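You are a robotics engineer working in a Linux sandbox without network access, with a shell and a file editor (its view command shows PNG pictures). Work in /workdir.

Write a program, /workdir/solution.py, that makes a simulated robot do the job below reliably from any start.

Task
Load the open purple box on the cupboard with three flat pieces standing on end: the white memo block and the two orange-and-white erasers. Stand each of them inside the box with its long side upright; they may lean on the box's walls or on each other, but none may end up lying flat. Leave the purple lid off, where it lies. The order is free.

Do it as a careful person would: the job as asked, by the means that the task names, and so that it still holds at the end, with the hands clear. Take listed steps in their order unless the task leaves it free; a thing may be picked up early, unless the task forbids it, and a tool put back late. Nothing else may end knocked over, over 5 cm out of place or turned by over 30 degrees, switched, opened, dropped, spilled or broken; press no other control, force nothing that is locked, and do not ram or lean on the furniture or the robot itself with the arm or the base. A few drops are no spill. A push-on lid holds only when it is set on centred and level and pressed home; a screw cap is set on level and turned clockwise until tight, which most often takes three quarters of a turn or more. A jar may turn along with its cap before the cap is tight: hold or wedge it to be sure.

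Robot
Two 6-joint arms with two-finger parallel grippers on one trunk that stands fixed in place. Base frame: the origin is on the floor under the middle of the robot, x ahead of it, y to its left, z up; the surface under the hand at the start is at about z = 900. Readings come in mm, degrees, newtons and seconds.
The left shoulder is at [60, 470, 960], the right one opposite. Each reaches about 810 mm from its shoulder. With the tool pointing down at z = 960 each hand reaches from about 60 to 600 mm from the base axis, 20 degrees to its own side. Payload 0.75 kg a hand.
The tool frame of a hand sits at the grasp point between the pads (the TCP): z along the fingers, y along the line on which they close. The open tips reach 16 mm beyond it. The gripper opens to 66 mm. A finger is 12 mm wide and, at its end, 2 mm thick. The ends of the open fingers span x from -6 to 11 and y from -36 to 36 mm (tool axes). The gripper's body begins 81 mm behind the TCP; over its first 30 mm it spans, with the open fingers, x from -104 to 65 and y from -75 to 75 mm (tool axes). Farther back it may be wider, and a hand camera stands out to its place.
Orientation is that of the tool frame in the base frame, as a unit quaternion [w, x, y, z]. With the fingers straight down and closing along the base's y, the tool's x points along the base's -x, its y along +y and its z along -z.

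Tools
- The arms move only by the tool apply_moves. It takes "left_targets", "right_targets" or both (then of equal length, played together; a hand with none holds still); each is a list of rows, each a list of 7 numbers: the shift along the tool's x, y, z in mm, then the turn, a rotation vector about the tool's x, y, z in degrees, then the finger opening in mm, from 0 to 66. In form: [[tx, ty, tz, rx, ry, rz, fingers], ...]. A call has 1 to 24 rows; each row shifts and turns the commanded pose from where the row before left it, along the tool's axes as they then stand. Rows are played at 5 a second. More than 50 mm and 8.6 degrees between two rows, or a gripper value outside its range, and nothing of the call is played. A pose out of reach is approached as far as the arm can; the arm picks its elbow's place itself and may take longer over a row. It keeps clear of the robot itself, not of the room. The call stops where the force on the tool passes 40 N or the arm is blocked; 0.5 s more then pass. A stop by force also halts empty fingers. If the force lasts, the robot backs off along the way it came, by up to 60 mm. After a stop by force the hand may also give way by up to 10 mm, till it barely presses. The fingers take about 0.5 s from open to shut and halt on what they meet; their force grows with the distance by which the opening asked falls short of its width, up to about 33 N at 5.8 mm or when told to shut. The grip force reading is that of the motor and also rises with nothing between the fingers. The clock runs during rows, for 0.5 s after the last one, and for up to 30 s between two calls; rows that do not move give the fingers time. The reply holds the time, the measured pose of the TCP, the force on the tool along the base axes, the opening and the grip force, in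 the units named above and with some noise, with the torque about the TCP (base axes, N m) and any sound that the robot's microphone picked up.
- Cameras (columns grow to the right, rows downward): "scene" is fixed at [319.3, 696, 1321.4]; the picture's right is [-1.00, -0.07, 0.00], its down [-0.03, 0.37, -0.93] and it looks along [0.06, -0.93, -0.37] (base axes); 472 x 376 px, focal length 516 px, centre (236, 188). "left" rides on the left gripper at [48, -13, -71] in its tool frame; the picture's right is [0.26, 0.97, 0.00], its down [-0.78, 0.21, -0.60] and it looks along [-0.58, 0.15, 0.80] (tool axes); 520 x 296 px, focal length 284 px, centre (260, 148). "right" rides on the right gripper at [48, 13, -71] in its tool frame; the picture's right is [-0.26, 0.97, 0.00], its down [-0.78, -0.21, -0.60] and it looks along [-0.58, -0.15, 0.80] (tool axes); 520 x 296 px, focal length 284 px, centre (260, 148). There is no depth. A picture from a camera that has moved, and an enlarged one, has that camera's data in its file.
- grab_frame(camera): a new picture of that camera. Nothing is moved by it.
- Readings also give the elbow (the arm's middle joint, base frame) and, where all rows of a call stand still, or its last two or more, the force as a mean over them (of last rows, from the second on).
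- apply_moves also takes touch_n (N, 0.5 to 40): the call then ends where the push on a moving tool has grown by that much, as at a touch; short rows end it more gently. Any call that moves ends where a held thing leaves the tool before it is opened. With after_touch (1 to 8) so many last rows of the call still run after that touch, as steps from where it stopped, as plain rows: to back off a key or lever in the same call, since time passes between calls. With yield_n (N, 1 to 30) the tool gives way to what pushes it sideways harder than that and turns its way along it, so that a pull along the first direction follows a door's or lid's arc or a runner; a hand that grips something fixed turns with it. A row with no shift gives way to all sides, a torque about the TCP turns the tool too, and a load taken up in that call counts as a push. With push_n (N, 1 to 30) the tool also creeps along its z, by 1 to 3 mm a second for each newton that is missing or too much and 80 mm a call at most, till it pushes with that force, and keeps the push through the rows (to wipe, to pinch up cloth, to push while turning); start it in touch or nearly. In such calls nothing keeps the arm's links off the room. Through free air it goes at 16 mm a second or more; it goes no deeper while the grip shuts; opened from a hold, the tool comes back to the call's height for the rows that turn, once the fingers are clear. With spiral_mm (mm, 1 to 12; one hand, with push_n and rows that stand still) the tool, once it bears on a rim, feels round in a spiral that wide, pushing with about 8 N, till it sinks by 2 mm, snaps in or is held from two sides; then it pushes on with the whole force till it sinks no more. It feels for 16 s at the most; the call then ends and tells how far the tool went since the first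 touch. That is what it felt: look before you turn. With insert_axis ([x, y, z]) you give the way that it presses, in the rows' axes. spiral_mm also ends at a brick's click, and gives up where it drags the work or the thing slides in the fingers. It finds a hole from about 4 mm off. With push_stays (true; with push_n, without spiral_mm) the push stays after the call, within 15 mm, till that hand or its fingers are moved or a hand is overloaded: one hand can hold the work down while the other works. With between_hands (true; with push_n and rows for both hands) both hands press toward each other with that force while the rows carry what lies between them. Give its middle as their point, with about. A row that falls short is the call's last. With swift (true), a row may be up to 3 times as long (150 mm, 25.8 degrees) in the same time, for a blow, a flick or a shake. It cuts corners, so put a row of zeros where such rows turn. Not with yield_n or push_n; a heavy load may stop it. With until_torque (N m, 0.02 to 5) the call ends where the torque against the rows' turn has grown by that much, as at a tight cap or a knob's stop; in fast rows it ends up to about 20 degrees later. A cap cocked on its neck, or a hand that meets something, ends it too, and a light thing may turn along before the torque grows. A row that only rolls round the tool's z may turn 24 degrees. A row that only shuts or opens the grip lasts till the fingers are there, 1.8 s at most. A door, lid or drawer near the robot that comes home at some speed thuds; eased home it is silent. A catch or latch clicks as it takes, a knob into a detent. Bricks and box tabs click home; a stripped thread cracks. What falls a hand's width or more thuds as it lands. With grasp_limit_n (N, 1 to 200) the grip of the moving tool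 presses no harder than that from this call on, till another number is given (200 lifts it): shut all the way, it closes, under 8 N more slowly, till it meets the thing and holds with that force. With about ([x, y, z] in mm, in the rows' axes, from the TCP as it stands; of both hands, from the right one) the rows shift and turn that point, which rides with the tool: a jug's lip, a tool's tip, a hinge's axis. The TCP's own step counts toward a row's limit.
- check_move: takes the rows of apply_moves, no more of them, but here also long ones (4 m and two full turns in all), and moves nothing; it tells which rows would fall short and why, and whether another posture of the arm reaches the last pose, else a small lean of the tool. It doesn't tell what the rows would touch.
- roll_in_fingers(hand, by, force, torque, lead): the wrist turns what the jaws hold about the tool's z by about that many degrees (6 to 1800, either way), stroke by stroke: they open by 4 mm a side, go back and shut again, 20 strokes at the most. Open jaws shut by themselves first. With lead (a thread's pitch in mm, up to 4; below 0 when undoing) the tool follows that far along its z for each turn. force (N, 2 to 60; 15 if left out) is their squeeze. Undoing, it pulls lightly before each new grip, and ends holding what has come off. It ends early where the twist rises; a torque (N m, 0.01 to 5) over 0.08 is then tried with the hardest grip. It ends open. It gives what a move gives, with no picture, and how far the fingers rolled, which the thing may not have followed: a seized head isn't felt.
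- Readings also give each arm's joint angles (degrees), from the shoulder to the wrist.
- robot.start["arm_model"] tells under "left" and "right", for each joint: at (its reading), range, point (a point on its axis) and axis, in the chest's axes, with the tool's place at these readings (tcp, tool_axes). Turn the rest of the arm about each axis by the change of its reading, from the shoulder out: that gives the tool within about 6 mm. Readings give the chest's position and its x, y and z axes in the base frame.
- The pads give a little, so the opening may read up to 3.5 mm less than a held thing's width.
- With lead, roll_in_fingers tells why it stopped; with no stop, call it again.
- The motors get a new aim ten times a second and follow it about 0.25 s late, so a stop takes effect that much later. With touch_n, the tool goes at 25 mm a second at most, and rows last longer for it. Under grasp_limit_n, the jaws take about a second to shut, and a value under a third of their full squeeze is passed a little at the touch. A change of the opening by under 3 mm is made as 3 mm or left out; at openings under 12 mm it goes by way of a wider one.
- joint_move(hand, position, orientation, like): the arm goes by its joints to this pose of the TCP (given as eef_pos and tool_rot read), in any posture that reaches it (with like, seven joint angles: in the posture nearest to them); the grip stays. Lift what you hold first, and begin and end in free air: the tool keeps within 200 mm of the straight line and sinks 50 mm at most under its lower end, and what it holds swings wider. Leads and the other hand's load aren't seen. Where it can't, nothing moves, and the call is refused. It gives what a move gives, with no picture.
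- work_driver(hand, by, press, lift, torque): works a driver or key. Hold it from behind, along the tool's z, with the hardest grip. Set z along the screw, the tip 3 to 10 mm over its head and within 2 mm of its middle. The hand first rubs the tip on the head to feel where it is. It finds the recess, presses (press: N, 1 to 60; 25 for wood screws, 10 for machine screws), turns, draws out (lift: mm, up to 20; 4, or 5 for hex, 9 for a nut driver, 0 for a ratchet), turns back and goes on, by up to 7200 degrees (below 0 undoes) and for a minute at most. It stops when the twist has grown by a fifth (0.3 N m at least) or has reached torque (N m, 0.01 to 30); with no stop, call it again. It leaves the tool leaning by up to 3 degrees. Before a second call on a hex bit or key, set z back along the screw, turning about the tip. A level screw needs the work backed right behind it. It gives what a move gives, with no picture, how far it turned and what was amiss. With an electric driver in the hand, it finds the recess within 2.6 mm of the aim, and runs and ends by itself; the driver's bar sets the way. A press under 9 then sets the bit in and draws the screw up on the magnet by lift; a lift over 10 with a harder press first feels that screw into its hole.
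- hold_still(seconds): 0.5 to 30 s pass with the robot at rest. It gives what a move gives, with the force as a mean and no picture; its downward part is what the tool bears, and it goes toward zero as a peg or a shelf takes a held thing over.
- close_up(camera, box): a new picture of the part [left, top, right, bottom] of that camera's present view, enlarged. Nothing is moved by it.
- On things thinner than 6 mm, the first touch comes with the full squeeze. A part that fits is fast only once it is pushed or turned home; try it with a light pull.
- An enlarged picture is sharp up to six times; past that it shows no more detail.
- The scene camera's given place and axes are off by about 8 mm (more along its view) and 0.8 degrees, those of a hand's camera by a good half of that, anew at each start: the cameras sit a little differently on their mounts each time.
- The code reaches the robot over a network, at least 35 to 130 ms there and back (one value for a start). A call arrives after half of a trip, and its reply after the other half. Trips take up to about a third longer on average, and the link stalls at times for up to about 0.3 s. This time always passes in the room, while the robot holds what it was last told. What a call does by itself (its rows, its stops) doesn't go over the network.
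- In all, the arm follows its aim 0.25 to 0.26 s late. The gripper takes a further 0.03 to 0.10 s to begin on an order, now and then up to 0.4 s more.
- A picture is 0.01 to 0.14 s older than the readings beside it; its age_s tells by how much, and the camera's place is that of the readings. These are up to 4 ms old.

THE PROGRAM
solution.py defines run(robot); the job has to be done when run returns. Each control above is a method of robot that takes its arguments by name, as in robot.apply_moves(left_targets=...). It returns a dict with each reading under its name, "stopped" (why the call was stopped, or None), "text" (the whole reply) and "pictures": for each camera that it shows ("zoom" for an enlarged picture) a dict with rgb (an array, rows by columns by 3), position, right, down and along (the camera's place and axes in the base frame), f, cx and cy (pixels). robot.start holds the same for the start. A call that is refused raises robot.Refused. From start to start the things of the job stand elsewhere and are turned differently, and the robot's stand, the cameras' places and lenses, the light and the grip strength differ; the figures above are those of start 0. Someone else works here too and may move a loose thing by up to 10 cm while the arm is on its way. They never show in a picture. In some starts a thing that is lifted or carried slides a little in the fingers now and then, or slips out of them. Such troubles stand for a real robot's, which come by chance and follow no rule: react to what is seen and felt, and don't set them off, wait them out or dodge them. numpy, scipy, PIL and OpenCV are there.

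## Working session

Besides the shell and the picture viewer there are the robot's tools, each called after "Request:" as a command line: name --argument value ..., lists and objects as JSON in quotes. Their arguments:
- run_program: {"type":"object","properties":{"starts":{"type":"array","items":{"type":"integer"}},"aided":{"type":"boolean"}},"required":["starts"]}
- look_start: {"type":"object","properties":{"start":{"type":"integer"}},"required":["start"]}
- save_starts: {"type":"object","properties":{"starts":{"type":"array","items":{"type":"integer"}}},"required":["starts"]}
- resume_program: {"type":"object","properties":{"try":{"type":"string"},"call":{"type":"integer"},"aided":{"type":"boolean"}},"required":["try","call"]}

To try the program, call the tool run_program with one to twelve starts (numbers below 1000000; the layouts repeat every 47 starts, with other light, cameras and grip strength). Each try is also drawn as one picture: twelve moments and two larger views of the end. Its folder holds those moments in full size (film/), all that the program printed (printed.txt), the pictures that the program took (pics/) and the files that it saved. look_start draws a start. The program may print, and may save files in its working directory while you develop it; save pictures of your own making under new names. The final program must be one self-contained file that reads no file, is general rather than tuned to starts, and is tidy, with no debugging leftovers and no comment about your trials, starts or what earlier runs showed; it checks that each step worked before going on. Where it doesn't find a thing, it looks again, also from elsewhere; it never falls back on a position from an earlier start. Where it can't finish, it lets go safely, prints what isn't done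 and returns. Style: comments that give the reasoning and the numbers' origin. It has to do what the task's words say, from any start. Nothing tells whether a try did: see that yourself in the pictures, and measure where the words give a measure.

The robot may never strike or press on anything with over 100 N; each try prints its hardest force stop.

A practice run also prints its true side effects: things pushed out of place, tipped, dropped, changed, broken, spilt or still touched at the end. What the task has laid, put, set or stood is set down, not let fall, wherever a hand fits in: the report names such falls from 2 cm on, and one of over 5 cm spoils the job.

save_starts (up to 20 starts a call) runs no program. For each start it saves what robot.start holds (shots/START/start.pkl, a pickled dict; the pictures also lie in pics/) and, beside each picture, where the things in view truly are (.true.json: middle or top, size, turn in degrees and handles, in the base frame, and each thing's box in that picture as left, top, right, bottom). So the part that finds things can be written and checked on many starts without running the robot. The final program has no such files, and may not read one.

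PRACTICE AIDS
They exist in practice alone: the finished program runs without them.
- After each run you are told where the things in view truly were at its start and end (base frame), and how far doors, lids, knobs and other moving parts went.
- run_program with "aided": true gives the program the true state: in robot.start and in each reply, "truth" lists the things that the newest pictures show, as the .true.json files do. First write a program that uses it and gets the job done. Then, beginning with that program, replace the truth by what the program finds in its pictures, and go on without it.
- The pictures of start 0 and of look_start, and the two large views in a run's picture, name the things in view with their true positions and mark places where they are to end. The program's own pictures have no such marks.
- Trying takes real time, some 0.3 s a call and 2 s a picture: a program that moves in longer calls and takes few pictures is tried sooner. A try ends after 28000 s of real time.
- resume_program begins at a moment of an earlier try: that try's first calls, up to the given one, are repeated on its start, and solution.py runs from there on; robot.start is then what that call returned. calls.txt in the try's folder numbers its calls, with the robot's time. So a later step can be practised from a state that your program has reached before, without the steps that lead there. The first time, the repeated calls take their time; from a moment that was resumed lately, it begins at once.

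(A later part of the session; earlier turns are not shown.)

View /workdir/runs/053_start516/film.png

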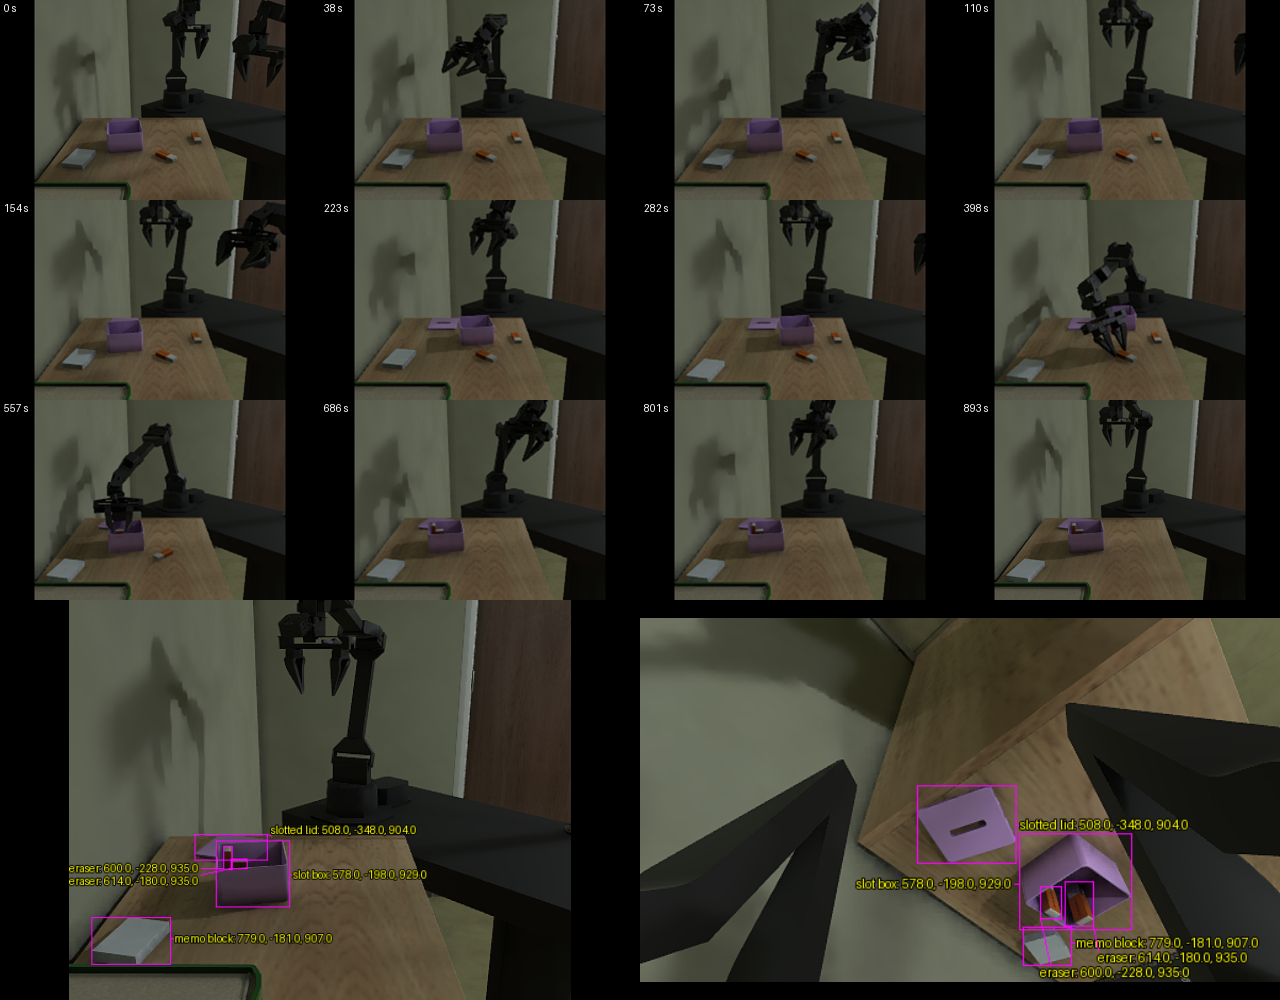

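```bash
cd /workdir; ls; wc -l src/*.py; cat build.sh; cat src/h_job.py
```

```text
build.sh
chk.py
dev
fallback_024.py
final_045.py
lg.sh
mont.py
pics
runs
shots
solution.py
src
src_v1
src_v10
src_v2
src_v3
src_v4
src_v5
src_v6
src_v7
src_v8
src_v9
start0
summ.py
tile.py
   106 src/a_head.py
    76 src/b_shapes.py
   355 src/c_vision.py
   270 src/d_arm.py
    89 src/e_world.py
   417 src/f_plan.py
   290 src/g_scout.py
   509 src/h_job.py
  2112 total
#!/bin/sh
cd /workdir && cat src/[a-z]_*.py > dev/main.py
# ----------------------------------------------------------------------------------- handling

GRIP = 28       # N; firm, since the pieces are pinched far from their middle
DETOUR = 3      # the cost of handling a piece twice: as much as an elbow that is 24 degrees too straight
PINCH = np.array([4, 0, 12])      # the middle of the pinched patch, in the tool frame


class Job(Scout):

    def look_again(self, arm, piece):
        """From close by; a piece that is gone from there is forgotten, so that it is searched for."""
        before = piece.pose
        if not self.look(arm, piece, shown=.3):
            self.pieces.remove(piece)
            raise Trouble(f"the {piece.kind.name} is no longer where it was")
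        if np.linalg.norm((piece.pose - before)[:2, 3]) > 15:
            raise Trouble(f"the {piece.kind.name} is not quite where it was")

    def is_held(self):
        return abs(self.load.arm.width - self.load.piece.kind.size[1]) < 4

    def check_hold(self):
        """Feels that the piece is still there, and measures how it sits in the fingers.
        Returns whether the picture showed that clearly."""
        arm, piece, hold, _ = self.load
        kind = piece.kind
        if not self.is_held():
            raise Trouble(f"the {kind.name} is not in the fingers")
        # Between the pads it can slide along x and z, and turn about y.
        axes = both_blocks(arm.mount[:3, :3].T)
        spread = axes @ np.diag([4, 1, 4, 1, 6, 1]) ** 2 @ axes.T
        whole = self.view(arm, piece)
        close = self.enlarged(arm, piece, whole, inverse(arm.mount) @ hold)
        best, before = .68, inverse(arm.mount) @ hold
        for angle, slack in [(0, 1), (0, 4), (0, 10), (12, 6), (-12, 6), (25, 6), (-25, 6)]:
            guess = inverse(arm.mount) @ pose(rot_y(angle), PINCH - rot_y(angle) @ PINCH) @ hold
            rough = fit_thing(whole, kind, guess, spread, slack)
            fit = rough and fit_thing(close, kind, rough.seen, spread, min(slack, 2))
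            if convincing(fit, best, .4):
                # A large slide is the less likely reading of a picture, so it has to fit all the better.
                worth = fit.match - np.abs(difference(fit.seen, before)).max() / 100
                if worth > best:
                    best, self.load = worth, self.load._replace(hold=arm.mount @ fit.seen)
            if best > .88:
                break
        return self.load.hold is not hold

    def hoist(self, plan):
        return plan_hoist(plan, self.load.piece.kind, self.load.hold, self.things(), self.chart)

    def pick(self, piece, plan):
        """Takes the piece up, aiming afresh from each picture on the way to it."""
        arm, kind = plan.arm, piece.kind

        def aimed_afresh():
            fresh = plan_pick(arm, kind, piece.pose, plan.end, plan.tilt, self.things(piece), margin=0)
            if fresh is None:
                raise Trouble(f"the {kind.name} can't be taken as planned")
            return fresh

        arm.failed.append(plan.grasp)
        self.bring(arm, plan.look)
        arm.grip(open_for(kind))
        self.look_again(arm, piece)
        plan = aimed_afresh()
        arm.move(plan.over, 8)
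        arm.settle(plan.over, 3, 6)
        self.look_again(arm, piece)
        plan = aimed_afresh()
        arm.move(plan.grasp, 6, free=False)
        for _ in range(2):
            if not arm.settle(plan.grasp, 2, 1.5):
                raise Trouble(f"the fingers do not get round the {kind.name}")
            self.look_again(arm, piece)
            plan = aimed_afresh()
            if np.linalg.norm((arm.tool() - plan.grasp)[:3, 3]) < 3:
                break
        arm.grip(0, grasp_limit_n=GRIP)
        # The pads centre the piece and turn it square to them.
        place = carry(inverse(arm.tool()), piece.pose[:3, 3]) * (1, 0, 1)
        hold = pose(grasp_frame(kind, plan.end, plan.tilt)[:3, :3].T, place)
        self.load, piece.spot = Load(arm, piece, hold, plan), None
        self.check_hold()
        grasp = arm.failed.pop()
        self.chart.clear_under(piece)
        arm.move(plan.over, 8)
        for tool in self.hoist(plan):
            arm.move(tool)
        if not self.check_hold():
            arm.failed.append(grasp)
            raise Trouble(f"the {kind.name} does not sit in the fingers as it was taken")

    def foot_at(self, tool):
        """The height of the held piece's lowest point with the hand at this pose."""
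        return carry(tool @ self.load.hold, self.load.piece.kind.hull)[:, 2].min()

    def press(self, down, step):
        """Straight down over the pose down, by steps of so many mm, until the hand sinks no more.
        It is left pressing with about as many newtons, since the arm yields by 1 mm a newton."""
        arm = self.load.arm
        for _ in range(4):
            before = arm.tool()[2, 3]
            arm.move(shifted(down, (0, 0, before - down[2, 3] - step)), 3, free=False)
            if before - arm.tool()[2, 3] < step / 4:
                break

    def lower(self, start, down):
        """From start until the piece rests, which should be at down.  Returns False, with the hand
        back at start, if something stops it short of that."""
        arm, way, ground = self.load.arm, difference(start, down), self.foot_at(down)
        # In stages, so that the hand presses but little on anything that is in its way.
        for height in np.linspace(way[2], 10, int(way[2] / 25) + 2)[1:]:
            halt = nudged(down, way * height / way[2])
            arm.move(halt, 6, free=False)
            if height > 10 and arm.tool()[2, 3] > halt[2, 3] + 10:
                break
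        else:
            arm.settle(halt, 2, 8)
            # Dropped by even a few mm, a piece on end may bounce over, so it is let go pressed down.
            self.press(down, 6)
            if self.foot_at(arm.tool()) > ground + 3:       # the joints' friction can swallow so short a step
                self.press(down, 10)
            # The hold is known to 5 mm in height; a piece that touches earlier must have slid.
            if self.foot_at(arm.tool()) > ground + 7:
                self.check_hold()
            if self.foot_at(arm.tool()) < ground + 8:
                return True
        arm.move(start, 8)
        return False

    def let_go(self, opening):
        arm, piece, hold, _ = self.load
        piece.pose, self.load = arm.tool() @ hold, None
        arm.grip(opening)

    def lay(self, plan):
        """Lays the held piece flat on the cupboard, going the way of a Pick backwards."""
        arm, piece = self.load[:2]
        arm.failed.append(plan.grasp)
        way = self.hoist(plan)[::-1] + [plan.over, plan.grasp]
        self.travel(arm, way[0])
        self.check_hold()
        sag = max(0, TABLE - self.foot_at(plan.grasp))
        *way, over, down = (arm.within_reach(shifted(tool, (0, 0, sag)), 4) for tool in way[1:])
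        for tool in way + [over]:
            arm.move(tool)
        if not self.lower(over, down):
            raise Trouble(f"something is under the {piece.kind.name}")
        arm.failed.pop()
        self.let_go(open_for(piece.kind))
        arm.move(over, 8)
        self.rise(arm)
        self.look_after(arm, piece, plan.look)

    def way_back(self):
        """The Pick by which the held piece was taken; if that has failed, one for bare wood near there."""
        arm, piece, _, pick = self.load
        kind, taken = piece.kind, pick.grasp @ inverse(grasp_frame(piece.kind, pick.end, pick.tilt))
        if not arm.doubt(pick.grasp):
            return pick
        for skew, distance, angle in itertools.product(range(0, 360, 45), range(40, 200, 40), range(0, 360, 45)):
            place = lying(kind, *(taken[:2, 3] + rot_z(angle)[:2, 0] * distance), bearing(taken[:, 0]) + skew)
            plan = self.chart.has_room(kind, place) and plan_pick(arm, kind, place, pick.end, pick.tilt, self.things())
            if plan and not arm.doubt(plan.grasp):
                return plan
        return pick

    def look_after(self, arm, piece, tool):
        """Sees where a piece has got to; if it is not there, it is forgotten and searched for."""
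        arm.grip(WIDE)
        self.travel(arm, arm.within_reach(tool))
        piece.pose = lying(piece.kind, *piece.pose[:2, 3], bearing(piece.pose[:, 0]))
        if not self.look(arm, piece):
            self.pieces.remove(piece)

    def draw(self, piece, plan):
        """Slides a piece along the cupboard with the fingertips."""
        arm, planned = plan.arm, piece.pose
        arm.failed.append(plan.start)
        self.bring(arm, plan.look)
        self.look_again(arm, piece)
        before = piece.pose
        look, over, start, finish, clear, place = (shifted(each, (before - planned)[:3, 3]) for each in plan[2:8])
        arm.grip(plan.opening)
        arm.move(over, 8)
        arm.settle(over, 2, 3)
        piece.pose, piece.spot = place, None
        arm.move(start, 4, free=False)
        arm.move(finish, 5, free=False)
        arm.move(arm.within_reach(clear, 8), 10)
        self.look_after(arm, piece, shifted(look, (place - before)[:3, 3]))
        if np.linalg.norm((piece.pose - before)[:2, 3]) < 8:
            raise Trouble(f"the {piece.kind.name} does not slide")

    def slide_box(self, plan):
        """Slides the box along the cupboard, pinched by one wall so that it neither tips nor turns."""
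        arm, before = plan.arm, self.box.pose
        arm.failed.append(plan.start)
        if not self.peer(arm, 0):
            self.find_box(arm)
        off = difference(self.box.pose, before)
        if np.linalg.norm(off[:2]) > 10 or abs(wrapped(off[5], 90)) > 5:
            raise Trouble("the box is not quite where it was")
        start = shifted(plan.start, off[:3])
        self.travel(arm, shifted(start, (0, 0, 50)))
        arm.grip(ASTRIDE)
        arm.settle(shifted(start, (0, 0, 27)), 2, 4)
        arm.move(start, 4, free=False)
        if not arm.settle(start, 2, 2):
            raise Trouble("the fingers do not get astride the box's wall")
        pinched = arm.tool()
        try:
            arm.grip(0, grasp_limit_n=GRIP / 2)
            arm.move(shifted(pinched, plan.shift), 2, free=False)
        finally:
            shift = (arm.tool() - pinched)[:3, 3] * (1, 1, 0)
            for thing in [self.box] + self.standing():
                thing.pose, thing.spot = shifted(thing.pose, shift), None
            self.slid = self.slid + shift
            arm.grip(ASTRIDE)
        arm.move(arm.within_reach(shifted(arm.tool(), (0, 0, 50)), 8), 8)
        arm.grip(WIDE)
        if not self.peer(arm, 0):
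            self.find_box(arm)

    def vantage(self, arm, ready):
        """A pose near ready from which the camera sees the box past the fingers and their load."""
        picture, axes = self.view(arm), rot_z(bearing(ready[:, 2]))

        def worth(tool):
            shown = picture.shows(carry(inverse(tool @ arm.mount) @ self.box.pose, BOX.hull))
            return min(shown, .6) - np.linalg.norm((tool - ready)[:3, 3]) / 700

        shifts = itertools.product((0, -30, -60), (0, -45, 45, -90, 90), (0, 40))
        tools = (arm.within_reach(shifted(ready, axes @ shift)) for shift in shifts)
        return max((tool for tool in tools if tool is not None), key=worth)

    def sees_box(self, arm):
        """Close to it the hand may hide the box's outline; its colour still tells that it is there."""
        if self.look(arm, self.box, shown=.2):
            return True
        picture = self.view(arm, self.box)
        return not picture.lacks("purple", carry(inverse(picture.camera) @ self.box.pose, BOX.hull))

    def aim_into_box(self):
        """Brings the held piece over the box, until neither has shifted since the way in was planned."""
        arm, piece, _, pick = self.load
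        kind = piece.kind

        def updated(plan, before):
            """The plan for the same place in the box as it is now seen, or None if that won't do."""
            shift = (self.box.pose - before)[:3, 3]
            if np.linalg.norm(shift) > 10 or abs(wrapped(bearing(self.box.pose[:, 0]) - bearing(before[:, 0]), 90)) > 4:
                return None
            stand = plan.stand._replace(place=shifted(plan.stand.place, shift))
            return plan_put(arm, kind, self.load.hold, stand, self.things(), margin=0)

        for _ in range(5):
            places = stands(kind, pick.end, self.box, self.standing())
            plan, ideal = (best_put(arm, kind, hold, places, self.things())
                           for hold in (self.load.hold, inverse(grasp_frame(kind, pick.end, pick.tilt))))
            # At full reach, a piece that has sagged may only go where it is in the next one's way.
            if plan is None or (ideal and len(self.standing()) < 2 and plan.cost > ideal.cost + 1.5 * DETOUR):
                break
            self.travel(arm, self.vantage(arm, plan.ready))
            before, measured = self.box.pose, self.check_hold()
            if not self.look(arm, self.box, shown=.2):
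                self.find_box(arm)
            plan = updated(plan, before)
            if plan is None:
                continue
            self.travel(arm, plan.ready)
            arm.move(plan.entry)
            before, measured = self.box.pose, self.check_hold() or measured
            fresh = measured and self.sees_box(arm) and updated(plan, before)
            if fresh:
                return fresh
            arm.failed.append(plan.down)
            arm.move(plan.ready)
            if not measured:
                break
        raise Trouble(f"there is no way into the box with the {kind.name} as it is held")

    def put(self):
        """Stands the held piece in the box."""
        arm, piece = self.load[:2]
        for _ in range(3):
            plan = self.aim_into_box()
            arm.failed.append(plan.down)
            arm.move(plan.entry, 8)
            arm.settle(plan.entry, 3, 6)
            if self.lower(plan.entry, plan.down):
                break
            arm.move(plan.ready)
        else:
            raise Trouble(f"the {piece.kind.name} does not go down into the box")
        arm.failed.pop()
        self.let_go(release_for(piece.kind))
        piece.pose, piece.standing = self.on_foot(piece), True
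        early = (0, 0, max(0, arm.tool()[2, 3] - plan.down[2, 3]))
        arm.move(arm.within_reach(shifted(plan.off, early), 4), 4)
        arm.move(plan.entry, 10)
        arm.move(plan.ready, 20)
        arm.grip(WIDE)
        self.look(arm, self.box, shown=.25)
        if not self.seen_standing(arm, piece):
            self.inspect([piece])

    def box_floor(self):
        return self.box.pose[2, 3] - BOX.size[2] / 2 + BOX_FLOOR

    def on_foot(self, piece):
        """Where a piece that is let go nearly upright comes to stand on the box's floor."""
        up = piece.pose[:3, 0] * np.sign(piece.pose[2, 0])
        foot = piece.pose[:3, 3] - up * piece.kind.size[0] / 2
        height = self.box_floor() + piece.kind.size[0] / 2
        return pose(turn(np.cross(up, (0, 0, 1)) / DEG) @ piece.pose[:3, :3], (*foot[:2], height))

    def seen_standing(self, arm, piece):
        """Whether the picture shows the piece upright in the box, near where it was left."""
        kind, whole = piece.kind, self.view(arm, piece)
        guess = inverse(whole.camera) @ piece.pose
        if whole.shows(carry(guess, kind.hull)) < .25:
            return False
        close = self.view(arm, piece, whole, whole.project(carry(guess, cuboid(kind.size + 16))))
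        for lean, slack in ((1.5, 2), (1.5, 5), (1.5, 10), (8, 7)):       # it may also have tipped against something
            spread = level_spread(whole, 5, 2, lean, 8)
            rough = fit_thing(whole, kind, guess, spread, slack)
            fit = rough and fit_thing(close, kind, rough.seen, spread, 2)
            if convincing(fit, .6, .25):
                place = close.camera @ fit.seen
                if is_upright(place) and np.linalg.norm((place - piece.pose)[:3, 3]) < 15:
                    if fit.shown > .5:
                        piece.pose = shifted(place, (0, 0, self.box_floor() - carry(place, kind.hull)[:, 2].min()))
                    return True
        return False

    def seen_fallen(self, arm, piece):
        """Whether the picture shows the piece flat on the box's floor."""
        whole, middle = self.view(arm, piece), self.box.pose[:2, 3]
        for guess in search(whole, piece.kind, middle - 30, middle + 30):
            guess = shifted(guess, (0, 0, BOX_FLOOR))
            fit = fit_thing(whole, piece.kind, inverse(whole.camera) @ guess, level_spread(whole, 10, 1, 1, 10), 6)
            if lies_in(self.box, guess) and convincing(fit, .75, .6):
                piece.pose, piece.standing = whole.camera @ fit.seen, False
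                return True
        return False

    def peer(self, arm, aside):
        """Looks into the box from as steeply above as the arm can reach; returns whether it is seen."""
        tools = (self.aimed(arm, self.box.pose[:3, 3], aside, tilt, 180) for tilt in range(35, 75, 5))
        tool = next((tool for tool in tools if tool is not None), None)
        if tool is not None:
            self.bring(arm, tool)
        return tool is not None and self.look(arm, self.box, shown=.25)

    def inspect(self, pieces):
        """Looks into the box from several sides until each of pieces has been seen in it.
        One that isn't is looked for elsewhere; returns those that are nowhere to be seen."""
        unseen = list(pieces)
        for arm, aside in itertools.product(self.working(), (0, 40, -40, 20, -20)):
            if unseen and self.peer(arm, aside):
                unseen = [piece for piece in unseen
                          if not (self.seen_standing(arm, piece) or self.seen_fallen(arm, piece))]
        if unseen:
            self.pieces = [piece for piece in self.pieces if piece not in unseen]
            self.sweep(self.working(), LYING, [OVERLOOKS])
            # What is not found lying anywhere is most likely hidden behind another piece.
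            for piece in list(unseen):
                if self.missing(piece.kind):
                    self.pieces.append(piece)
                else:
                    unseen.remove(piece)
        return unseen

    def rise(self, arm):
        """Straight up, as far as the arm can, till the hand is clear of everything low."""
        here = arm.tool()
        high = arm.within_reach(shifted(here, (0, 0, TABLE + 160 - here[2, 3])), 12)
        if high is not None and here[2, 3] < TABLE + 150:
            arm.move(high, 15)

    def recover(self):
        """After a trouble: what is still held is laid down, and the hands go up."""
        if self.load:
            arm, piece = self.load[:2]
            arm.rest()
            if self.is_held():
                self.rise(arm)
                self.lay(self.way_back())
            else:
                self.pieces.remove(piece)
                self.load = None
                if arm.tool()[2, 3] < TABLE + 40:       # it may be pinched askew
                    arm.grip(max(open_for(piece.kind), min(WIDE, arm.width + 8)))
        for arm in self.arms:
            self.rise(arm)
            if arm.opening < WIDE:
                arm.grip(WIDE)

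    def carry_out(self, piece, plan):
        if isinstance(plan, Pick):
            self.pick(piece, plan)
            self.put()
        elif isinstance(plan, Relay):
            self.pick(piece, plan.pick)
            self.lay(plan.lay)
        elif isinstance(plan, Draw):
            self.draw(piece, plan)
        else:
            self.slide_box(plan)

    def make_way(self, waiting):
        """Fetches a piece from where the filled box would keep the hand from it; if need be, the box
        is slid aside for that, and back afterwards.  Returns whether there was anything to do."""
        arms, home = self.working(), filled(self.box.moved(-self.slid))
        for piece in waiting:
            if any_picks(arms, piece.kind, piece.pose, []) and not any_picks(arms, piece.kind, piece.pose, [home]):
                self.make_chart()
                self.chart.clear_under(piece)
                options = Options(arms, piece, self.box, self.things(piece))
                plan = options.relay(self.chart, home) or options.draw(self.chart) or options.slide(self.chart)
                if plan:
                    self.carry_out(piece, plan)
                    return True
        if np.linalg.norm(self.slid) < 10:
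            return False
        plan = plan_slide(arms, self.box, -self.slid, self.things())
        if plan is None:
            raise Trouble("the box can't be slid back")
        self.slide_box(plan)
        return True

    def advance(self, waiting):
        """Takes one piece a step further: into the box if an arm can do that with one grasp."""
        stale = True
        # The erasers go first, to the far side, where the memo block before them fences them in.
        for name in sorted({piece.kind.name for piece in waiting}, key=[ERASER.name, MEMO.name].index):
            options = [Options(self.working(), piece, self.box, self.things(piece))
                       for piece in waiting if piece.kind.name == name]
            directs = [each.direct(each.piece.pose) for each in options]
            plans = [(pick and each.wary(pick, self.chart), each.piece, 0) for each, pick in zip(options, directs)]
            if not any(plan and plan.cost < 2 * DETOUR for plan, _, _ in plans):
                if stale:
                    self.make_chart()
                    stale = False
                for each in options:
                    self.chart.clear_under(each.piece)
                    detour = each.relay(self.chart, filled(self.box)) or each.draw(self.chart)
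                    plans.append((detour, each.piece, DETOUR))
            plan, piece, _ = min(plans, key=lambda entry: entry[0].cost + entry[2] if entry[0] else np.inf)
            if plan:
                return self.carry_out(piece, plan)
        self.pieces = self.standing()       # perhaps they are not quite as they were seen
        raise Trouble(f"neither arm can get at the {waiting[0].kind.name}")

    def step(self):
        """Does the next thing that is needed.  At the end returns what there is to report."""
        if self.chart is None:
            self.get_bearings()
        complete = self.sweep(self.working(), LYING) or self.sweep(self.working(), UPENDED)
        waiting = [piece for piece in self.pieces if not piece.standing]
        for piece in waiting:
            # Only upright fingers get down between the walls, and with those the arms don't reach so far.
            if lies_in(self.box, piece.pose):
                return f"One {piece.kind.name} has fallen in the box, where the fingers can't get at it."
        if self.make_way(waiting):
            return None
        if waiting:
            return self.advance(waiting)
        if not complete:
            raise Trouble("a piece is nowhere to be seen")
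        unseen = self.inspect(self.pieces)
        if len(self.standing()) < 3:
            return None
        return "All three pieces were stood in the box." + "".join(
            f" The last look did not show one {piece.kind.name}." for piece in unseen)

    def do(self):
        report, troubles, upset = None, [], False
        for _ in range(60):
            stood = len(self.standing())
            try:
                if upset:
                    self.recover()
                    upset = False
                # Give up once the same thing has gone wrong six times, or too much has.
                if report or len(troubles) > 20 or any(troubles.count(each) > 5 for each in troubles):
                    for arm in self.arms:
                        self.park(arm)
                    break
                report = self.step()
                if len(self.standing()) > stood:
                    troubles.clear()
            except (Trouble, self.robot.Refused) as trouble:
                print(f"Trouble: {trouble}.")
                troubles.append(str(trouble))
                upset = True
        left = [MEMO.name, ERASER.name, ERASER.name]
        for piece in self.standing():
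            left.remove(piece.kind.name)
        if report:
            print(report)
        if left:
            print(f"Not done: not standing in the box: {', '.join(left)}.")


def run(robot):
    Job(robot).do()
```

```bash
cd /workdir; cat src/f_plan.py
```

```text
# ----------------------------------------------------------------------------------- planning

def edge_points(corners, spacing):
    """Points along the twelve edges of a solid whose eight corners are in cuboid()'s order."""
    pairs = [(i, i | bit) for i in range(8) for bit in (1, 2, 4) if not i & bit]
    return np.vstack([np.linspace(corners[i], corners[j], int(np.linalg.norm(corners[i] - corners[j]) / spacing) + 2)
                      for i, j in pairs])


# The gripper's body, the hand camera and the bracket opposite it, as boxes in the tool frame:
# from the robot's description and the scene camera's pictures.
BODY = np.vstack([edge_points(cuboid(np.subtract(high, low)) + np.add(high, low) / 2, 15) for low, high in [
    ((-40, -75, -140), (40, 75, -81)), ((-25, -64, -81), (25, 64, -50)),
    ((35, -32, -100), (65, 32, -60)), ((-108, -25, -120), (-40, 25, -96))]])
FLAT_THINGS = 15        # the body keeps above whatever lies flat on the cupboard


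def distance_to(points, thing):
    """How far points are from a thing, below 0 inside it; the box counts with its walls only."""
    own = np.abs(carry(inverse(thing.pose), points))
    beyond = own - thing.kind.size / 2
    if thing.kind is BOX:
        corner = beyond[:, :2] + BOX_CORNER
        outside = np.linalg.norm(np.maximum(corner, 0), axis=1) + np.minimum(corner.max(1), 0) - BOX_CORNER
        beyond = np.c_[np.abs(outside + BOX_WALL / 2) - BOX_WALL / 2, beyond[:, 2]]
    return np.linalg.norm(np.maximum(beyond, 0), axis=1) + np.minimum(beyond.max(1), 0)


def filled(box):
    """As an obstacle, the box once the erasers stand in it, 7 mm higher than its rim."""
    return box.moved((0, 0, 10))


def lies_in(box, place):
    return np.abs(carry(inverse(box.pose), place[:3, 3])[:2]).max() < BOX.size[0] / 2


@functools.cache
def hand_points(opening):
    return np.vstack([BODY, *(edge_points(finger(side, opening)[:8], 4) for side in (-1, 1))])


def clearance(tools, opening, things, load=None):
    """The least room that the hand at these poses has, in mm; the body must leave 4 mm more.
    load is (kind, pose in the tool frame) of what it holds."""
    points = hand_points(opening)
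    if load:
        points = np.vstack([points, carry(load[1], edge_points(cuboid(load[0].size), 4))])
    allowance = np.tile(np.where(np.arange(len(points)) < len(BODY), 4, 0), len(tools))
    points = np.vstack([carry(tool, points) for tool in tools])
    room = [points[allowance > 0, 2].min() - TABLE - FLAT_THINGS]
    return min(room + [(distance_to(points, thing) - allowance).min() for thing in things])


def by_cost(plans):
    return sorted(filter(None, plans), key=lambda plan: plan.cost)


def cheapest(plans):
    return next(iter(by_cost(plans)), None)


def way_through(*poses):
    return [poses[0]] + [way for start, end in zip(poses, poses[1:]) for way in between(start, end, 10, 10)]


TILTS = np.arange(0, 46, 2.5)       # in fine steps, since at full reach few of them may do


def grasp_frame(kind, end, tilt):
    """The tool in the frame of a lying piece.  end (1 or -1) is the side along x that will be its
    foot; the fingers point that way and pinch the other end."""
    s, c = np.sin(tilt * DEG), np.cos(tilt * DEG)
    # The tip's edge runs from (x, z) = (-1, 16) to (8.9, 16).  Its second corner stays 1.5 mm over
    # the cupboard, and 21 mm at most under the piece's top.  Its first reaches so far along the piece,
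    # and will be just below the box's rim with an eraser, and above the erasers with the memo block.
    height, bite = max(1.5, kind.size[2] - 21), 17 if kind is MEMO else 14
    place = (end * (bite - kind.size[0] / 2 - 16 * s - c), 0, height + 16 * c + 8.9 * s - kind.size[2] / 2)
    return tool_pose(place, 0 if end > 0 else 180, tilt)


def open_for(kind):
    return min(WIDE, kind.size[1] + 16)


def release_for(kind):
    return min(WIDE, kind.size[1] + 8)


def strain(joints):
    """A cost for postures that are hard to steer: a stretched elbow or a straight wrist."""
    return max(0, 45 - joints[2]) / 8 + max(0, 14 - abs(joints[4])) / 4


# The way to a piece on the cupboard and back: tool poses from which it is seen, just over it,
# round it, and clear of everything with it.
Pick = namedtuple("Pick", "arm end tilt look over grasp lifted cost")


def plan_pick(arm, kind, place, end, tilt, things, margin=1):
    grasp = place @ grasp_frame(kind, end, tilt)
    over = shifted(grasp, (0, 0, kind.size[2] + 6) - 8 * grasp[:3, 2] * (1, 1, 0))
    joints = [arm.solve(tool, 5 + 7 * margin) for tool in (grasp, over)]
    if joints[0] is None or joints[1] is None:
        return None
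    # The camera is underneath and sees the piece best from farther back along the fingers.
    look = arm.within_reach(shifted(grasp, (0, 0, 10) - 70 * grasp[:3, 2]))
    lifted = arm.within_reach(shifted(over, (0, 0, 100)))
    if look is None or lifted is None or np.linalg.norm((look - over)[:2, 3]) > 75:
        return None
    room = min(clearance(way_through(lifted, look, over, grasp), open_for(kind), things),
               clearance(way_through(over, lifted), kind.size[1], things, (kind, inverse(grasp) @ place)))
    if room < 1.5 + 2 * margin:
        return None
    return Pick(arm, end, tilt, look, over, grasp, lifted, strain(joints[1]) + arm.doubt(grasp) + max(0, 10 - room) / 4)


def any_picks(arms, kind, place, things):
    """All grasps of a piece at place, the easiest first."""
    grasps = itertools.product(arms, (1, -1), TILTS)
    picks = (plan_pick(arm, kind, place, end, tilt, things) for arm, end, tilt in grasps)
    return by_cost(pick._replace(cost=pick.cost + abs(pick.tilt - 20) / 20) for pick in picks if pick)


def plan_hoist(pick, kind, hold, things, chart):
    """Tool poses that take a held piece from just over its place up to carrying height.
    It is kept low until it is away from the cupboard's edges, in case it slips."""
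    arm = pick.arm
    start = arm.within_reach(shifted(pick.over, (0, 0, 20)), 12)

    def room(way):
        return clearance(way, kind.size[1], things, (kind, hold))

    for shift in [] if start is None else chart.refuges((start @ hold)[:3, 3]):
        low, high = shifted(start, shift), shifted(start, shift + (0, 0, 80))
        near, far = way_through(pick.over, start, low), way_through(shifted(start, shift / 2), low, high)
        if (all(arm.solve(tool, 10) is not None for tool in near + far)
                and arm.solve(high, 25) is not None and room(near) > 3 and room(far) > 15):
            return [start, low, high]
    return [pick.lifted]


Stand = namedtuple("Stand", "place heading cost")


def stands(kind, end, box, others):
    """Places in the box for a piece.  It stands by itself, but is safest as far ahead as there is
    room, with a wall or a neighbour right behind it."""
    floor = carry(box.pose, np.array([0, 0, BOX_FLOOR - BOX.size[2] / 2]))
    ahead = np.arange(-38, 55.)
    found = []
    # An eraser topples at 7.6 degrees and the memo block at 9.8; any error had best be to the wall.
    for skew, lean in itertools.product(range(0, 360, 5), (0, 2 if kind is MEMO else 3.5)):
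        heading = wrapped(bearing(box.pose[:, 0]) + skew)
        if abs(heading) > 95:
            continue
        place, axes = upright(kind, end, heading, lean), rot_z(heading)
        points = carry(place, edge_points(cuboid(kind.size), 8))
        for aside in ((-12, -6, 0, 6, 12) if kind is MEMO else (-36, -29, -22, -18, -9, 0, 9, 18, 22, 29, 36)):
            shifts = floor + axes[:, 1] * aside + axes[:, 0] * ahead[:, None]
            moved = (points + shifts[:, None]).reshape(-1, 3)
            room = np.min([distance_to(moved, thing) for thing in [box] + others], 0).reshape(len(ahead), -1).min(1)
            inside = np.abs(carry(inverse(box.pose), shifts)[:, :2]).max(1) < BOX.size[0] / 2
            free = inside & (room > 4)
            # Square to a wall is best; an eraser keeps to one side to leave room for the other.
            cost = abs(wrapped(skew, 90)) / 25 + abs(abs(aside) - (0 if kind is MEMO else 18)) / 6 + (lean == 0)
            for last in np.flatnonzero(free[:-1] & ~free[1:]):
                for at in [last] if lean else itertools.takewhile(lambda at: free[at], range(last, -1, -6)):
                    # An eraser in the near half would be in the way of the memo block.
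                    hinders = 0 if kind is MEMO else max(0, 5 - ahead[at]) / 5
                    found.append(Stand(shifted(place, shifts[at]), heading, cost + hinders - ahead[at] / 15))
    return found


# The way into the box: tool poses short of it, with the piece's foot over the rim, with the piece
# set down, and risen off it.
Put = namedtuple("Put", "arm stand ready entry down off cost")


def cramp(room):
    """A cost for passing so near to the box or what is in it."""
    return max(0, 9 - room) / 2


def plan_put(arm, kind, hold, stand, things, margin=1):
    down, bend = stand.place @ inverse(hold), 5 + 7 * margin
    joints = arm.solve(down, bend)
    if joints is None:
        return None
    forward = rot_z(stand.heading)[:, 0]
    rise = np.array([0, 0, BOX.size[2] - BOX_FLOOR + 13])
    # The fingers leave upwards: should one brush the piece, it does not pull it over.
    off = arm.within_reach(shifted(down, (0, 0, 22)), bend)
    ready = arm.within_reach(shifted(down, rise + (0, 0, 20) - 75 * forward))
    # Coming down at a slant keeps the piece off the far wall and asks less reach of the arm.
    for setback in (12, 24, 36, 48) if off is not None and ready is not None else ():
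        entry = shifted(down, rise - setback * forward)
        way = way_through(ready, entry, down)
        if any(arm.solve(tool, bend) is None for tool in way):
            continue
        room = clearance(way_through(down, off, entry), release_for(kind), things)
        if min(room, clearance(way, kind.size[1], things, (kind, hold))) < 1 + 1.5 * margin:
            return None
        return Put(arm, stand, ready, entry, down, off, stand.cost + strain(joints) + arm.doubt(down) + cramp(room))
    return None


def best_put(arm, kind, hold, options, things):
    """The cheapest way into the box; those that promise most are checked first."""
    ranked, tool = [], inverse(hold)
    for stand in options:
        joints = arm.solve(stand.place @ tool, 12)
        if joints is not None:
            ranked.append((stand.cost + strain(joints), stand))
    best = None
    for least, stand in sorted(ranked, key=lambda entry: entry[0]):
        to_beat = best.cost - .3 if best else np.inf
        if least > to_beat:
            break
        # The room at the end of the way is quick to work out, and rules out most of them.
        room = clearance([stand.place @ tool], release_for(kind), things)
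        if room > 1 and least + cramp(room) < to_beat:
            best = cheapest([best, plan_put(arm, kind, hold, stand, things)])
    return best


# The fingertips at a piece that they can't grasp: hooked behind it, or else pressed on its top.
Touch = namedtuple("Touch", "arm opening tool hooked cost")


def tips_at(place, heading, tilt):
    """The tool's pose with the lower corner of the fingertips at place."""
    return tool_pose(place, heading, tilt) @ pose(place=(-8.9, 0, -16))


def touches(arm, piece):
    """The Touches that the arm can reach."""
    size, middle = piece.kind.size, piece.pose[:3, 3]

    def touching(heading, tilt, ahead, height):
        """With the tips so far ahead of the piece's middle and above the cupboard."""
        return tips_at(middle + rot_z(heading) @ (ahead, 0, height - size[2] / 2), heading, tilt)

    found = []
    for tilt in (10, 20, 30, 35, 40, 45):
        # Hooked tips pass 4 mm over the wood.  The fingers' undersides, which taper by 11 degrees,
        # meet the piece's upper edge; the wider they are spread, the less it can turn.
        behind = 5 + (size[2] - 4) * np.tan((tilt + 11) * DEG)
        for side, spread in itertools.product(range(4), (.7, .35)):
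            tool = touching(bearing(piece.pose[:, 0]) + 90 * side, tilt, size[side % 2] / 2 + behind, 4)
            found.append(Touch(arm, spread * size[1 - side % 2], tool, True, tilt / 20 - 2 * spread))
    # Pressed tips grip little better than the wood, so they slide off if they start near the edge.
    # Leant by 45 degrees they do not grip at all, so 40 is a last resort.
    for tilt, aside, ahead in itertools.product((10, 20, 30, 35, 40), (0, -25, 25, -50, 50), (.25, 0, -.25)):
        tool = touching(bearing(middle - arm.shoulder) + aside, tilt, ahead * size[1], size[2])
        found.append(Touch(arm, size[1] / 3, tool, False, 4 - 4 * ahead + abs(aside) / 50 + (tilt > 35)))
    postures = [(touch, arm.solve(shifted(touch.tool, (0, 0, 15)), 10)) for touch in found]
    return [touch._replace(cost=touch.cost + strain(joints) + arm.doubt(touch.tool))
            for touch, joints in postures if joints is not None]


# A stroke that slides a piece along the cupboard: tool poses from which it is seen, over the
# stroke, at its start and end, and clear of everything; and where the piece is expected then.
Draw = namedtuple("Draw", "arm opening look over start finish clear place cost")


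def plan_draw(touch, piece, shift, things, chart):
    arm, opening, start, hooked, cost = touch
    forward = rot_z(bearing(start[:, 2]))[:, 0]
    # Friction keeps a piece on hooked fingers that pull up to some 25 degrees askew.
    askew = abs(wrapped(bearing(-shift) - bearing(forward))) if hooked else 0
    tips = carry(start, np.vstack([finger(side, opening)[:4] for side in (-1, 1)]))
    if askew > 25 or (hooked and not chart.is_bare(np.vstack([tips, tips + shift]))):
        return None
    over, finish = shifted(start, (0, 0, piece.kind.size[2] + 2)), shifted(start, shift)
    look = arm.within_reach(pose(start[:3, :3], piece.pose[:3, 3] - 75 * forward + (0, 0, 75)))
    clear = arm.within_reach(shifted(finish, (0, 0, 90)), 12)
    if look is None or clear is None or any(arm.solve(tool, 10) is None for tool in (over, finish)):
        return None
    room = clearance(way_through(look, over, start, finish, clear), opening, things)
    if room < 3:
        return None
    # Sent 7 mm too deep, the arm presses with as many newtons, and the piece follows half the way.
    press = (0, 0, 0 if hooked else -7)
    return Draw(arm, opening, look, over, shifted(start, press), shifted(finish, press), clear,
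                shifted(piece.pose, shift if hooked else shift / 2), cost + askew / 30 + max(0, 10 - room) / 4)


# Sliding the box itself: the tool's pose with the fingers astride a wall, and the shift.
Slide = namedtuple("Slide", "arm start shift cost")
ASTRIDE = 24        # the opening for that, which leaves 10 mm on either side


def plan_slide(arms, box, shift, things):
    plans = []
    for arm, side, wall, tilt in itertools.product(arms, range(4), (-1, 1), (10, 20, 30, 40)):
        heading = bearing(box.pose[:, 0]) + 90 * side
        rim = box.pose[:3, 3] + rot_z(heading) @ (0, wall * (BOX.size[1 - side % 2] - BOX_WALL) / 2, BOX.size[2] / 2)
        start = tips_at(rim - (0, 0, 15), heading, tilt)
        way = [shifted(start, (0, 0, 50)), start]
        joints = [arm.solve(shifted(tool, share * shift), 15) for tool in way for share in (0, 1)]
        room = clearance(way_through(*way), ASTRIDE, things) if all(each is not None for each in joints) else 0
        if room > 5:
            cost = max(map(strain, joints)) + abs(tilt - 20) / 20 + arm.doubt(start) + cramp(room)
            plans.append(Slide(arm, start, shift, cost))
    return cheapest(plans)


# Taking a piece up, and laying it down again where there is a direct way from.
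Relay = namedtuple("Relay", "pick lay cost")


class Options:
    """Ways to bring one piece into the box, or nearer to that, as things now are."""

    def __init__(self, arms, piece, box, things):
        self.arms, self.piece, self.kind, self.box, self.things = arms, piece, piece.kind, box, things
        standing = [thing for thing in things if thing.standing]
        places = stands(self.kind, 1, box, standing)       # the hand's way is the same for either end
        self.put = functools.cache(lambda arm, tilt: best_put(
            arm, self.kind, inverse(grasp_frame(self.kind, 1, tilt)), places, [box] + standing))

    def pick(self, place, arm, end, tilt, *obstacles):
        return plan_pick(arm, self.kind, place, end, tilt, [*self.things, *obstacles])

    def picks(self, place):
        return any_picks(self.arms, self.kind, place, self.things)

    def wary(self, pick, chart):
        """The Pick with the cost counted in of lifting the piece where it has to be lifted."""
        hold = inverse(grasp_frame(self.kind, pick.end, pick.tilt))
        high = plan_hoist(pick, self.kind, hold, self.things, chart)[-1] @ hold
        return pick._replace(cost=pick.cost + chart.brink(high[None, :3, 3])[0])

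    def onward(self, arm, tilt):
        """The cost of standing the piece in the box with this grasp; infinite if it can't be done."""
        put = self.put(arm, tilt)
        if put is None:
            return np.inf
        # A piece that sags in the fingers is held as if it had been taken with more tilt.
        sagged = self.put(arm, tilt + 10)
        return .7 * put.cost + .3 * (sagged.cost if sagged else put.cost + 8) + abs(tilt - 33) / 10

    def direct(self, place):
        """The best grasp at place with which the same arm can stand the piece in the box."""
        picks = [self.pick(place, *grasp) for grasp in itertools.product(self.arms, (1, -1), TILTS[TILTS >= 20])]
        plans = [pick._replace(cost=pick.cost + self.onward(pick.arm, pick.tilt)) for pick in picks if pick]
        return cheapest(plan for plan in plans if plan.cost < np.inf)

    def relay(self, chart, home):
        """The best Relay, or None.  The piece is laid clear of home, the box as it will be by then."""
        picks = by_cost(self.wary(pick, chart) for pick in self.picks(self.piece.pose)[:16])
        onward = [(self.onward(arm, tilt), (arm, end, tilt))
                  for arm, end, tilt in itertools.product(self.arms, (1, -1), (25, 30, 35, 40))]
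        onward = sorted((entry for entry in onward if entry[0] < np.inf), key=lambda entry: entry[0])
        if not picks or not onward:
            return None
        spots = np.array(list(itertools.product(*(np.arange(low, high, 30) for low, high in AREA.T))))
        efforts = np.linalg.norm(spots - self.piece.pose[:2, 3], axis=1) / 200 + chart.brink(spots)
        best, least = None, np.inf
        for index, yaw in itertools.product(np.argsort(efforts), range(0, 360, 20)):
            if efforts[index] + picks[0].cost + onward[0][0] >= least:
                break
            place = lying(self.kind, *spots[index], yaw)
            if not chart.has_room(self.kind, place):
                continue
            lays = ((pick, self.pick(place, pick.arm, pick.end, pick.tilt)) for pick in picks)
            pick, lay = next((pair for pair in lays if pair[1]), (None, None))
            for cost, grasp in onward if lay else []:
                cost += efforts[index] + pick.cost + lay.cost
                again = cost < least and self.pick(place, *grasp, home)
                if again and cost + again.cost < least:
                    least = cost + again.cost
                    best = Relay(pick, lay, least)
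        return best

    def draw(self, chart):
        """The best way to draw the piece towards where it can be grasped, or None."""
        piece, stuck = self.piece, not self.picks(self.piece.pose)
        ways = by_cost(touch for arm in self.arms for touch in touches(arm, piece)
                       if clearance([touch.tool], touch.opening, self.things) > 3)
        outline, best = carry(piece.pose, cuboid(self.kind.size + 12)), None
        edges = carry(piece.pose, edge_points(cuboid(self.kind.size), 6))
        for angle in np.arange(0, 360, 22.5) if ways else []:
            for distance in range(40, 170, 20):
                shift = rot_z(bearing(piece.pose[:, 0]) + angle)[:, 0] * distance
                swept = (edges + np.linspace(shift / 4, shift, 8)[:, None]).reshape(-1, 3)
                if (not chart.is_bare(np.vstack([outline, outline + shift]))
                        or min(distance_to(swept, thing).min() for thing in self.things) < 5):
                    break
                place = shifted(piece.pose, shift)
                onward, extra = self.direct(place), distance / 60 + chart.brink(place[None, :3, 3])[0]
                if stuck and not onward:        # from there it will have to be laid elsewhere first
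                    onward, extra = cheapest(self.picks(place)), extra + 6
                for touch in ways if onward else []:
                    if best and touch.cost + onward.cost + extra > best.cost:
                        break
                    plan = plan_draw(touch, piece, shift, self.things, chart)
                    best = cheapest([best, plan and plan._replace(cost=plan.cost + onward.cost + extra)])
        return best

    def slide(self, chart):
        """The best Slide after which the piece can be grasped, or None."""
        outline, plans = carry(self.box.pose, cuboid(BOX.size + 10)), []
        chart.clear_under(self.box)
        for angle, distance in itertools.product(range(0, 360, 20), (40, 70, 100)):
            shift = rot_z(angle)[:, 0] * distance
            if chart.is_bare(np.vstack([outline, outline + shift])):
                things = [thing.moved(shift) if thing is self.box or thing.standing else thing for thing in self.things]
                pick = cheapest(any_picks(self.arms, self.kind, self.piece.pose, things))
                plan = pick and plan_slide(self.arms, self.box, shift, self.things)
                # The more room is left the better, in case the piece slips and lands nearer to the box.
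                room = np.linalg.norm((self.box.pose - self.piece.pose)[:3, 3] + shift)
                plans.append(plan and plan._replace(cost=plan.cost + pick.cost - room / 40))
        return cheapest(plans)
```

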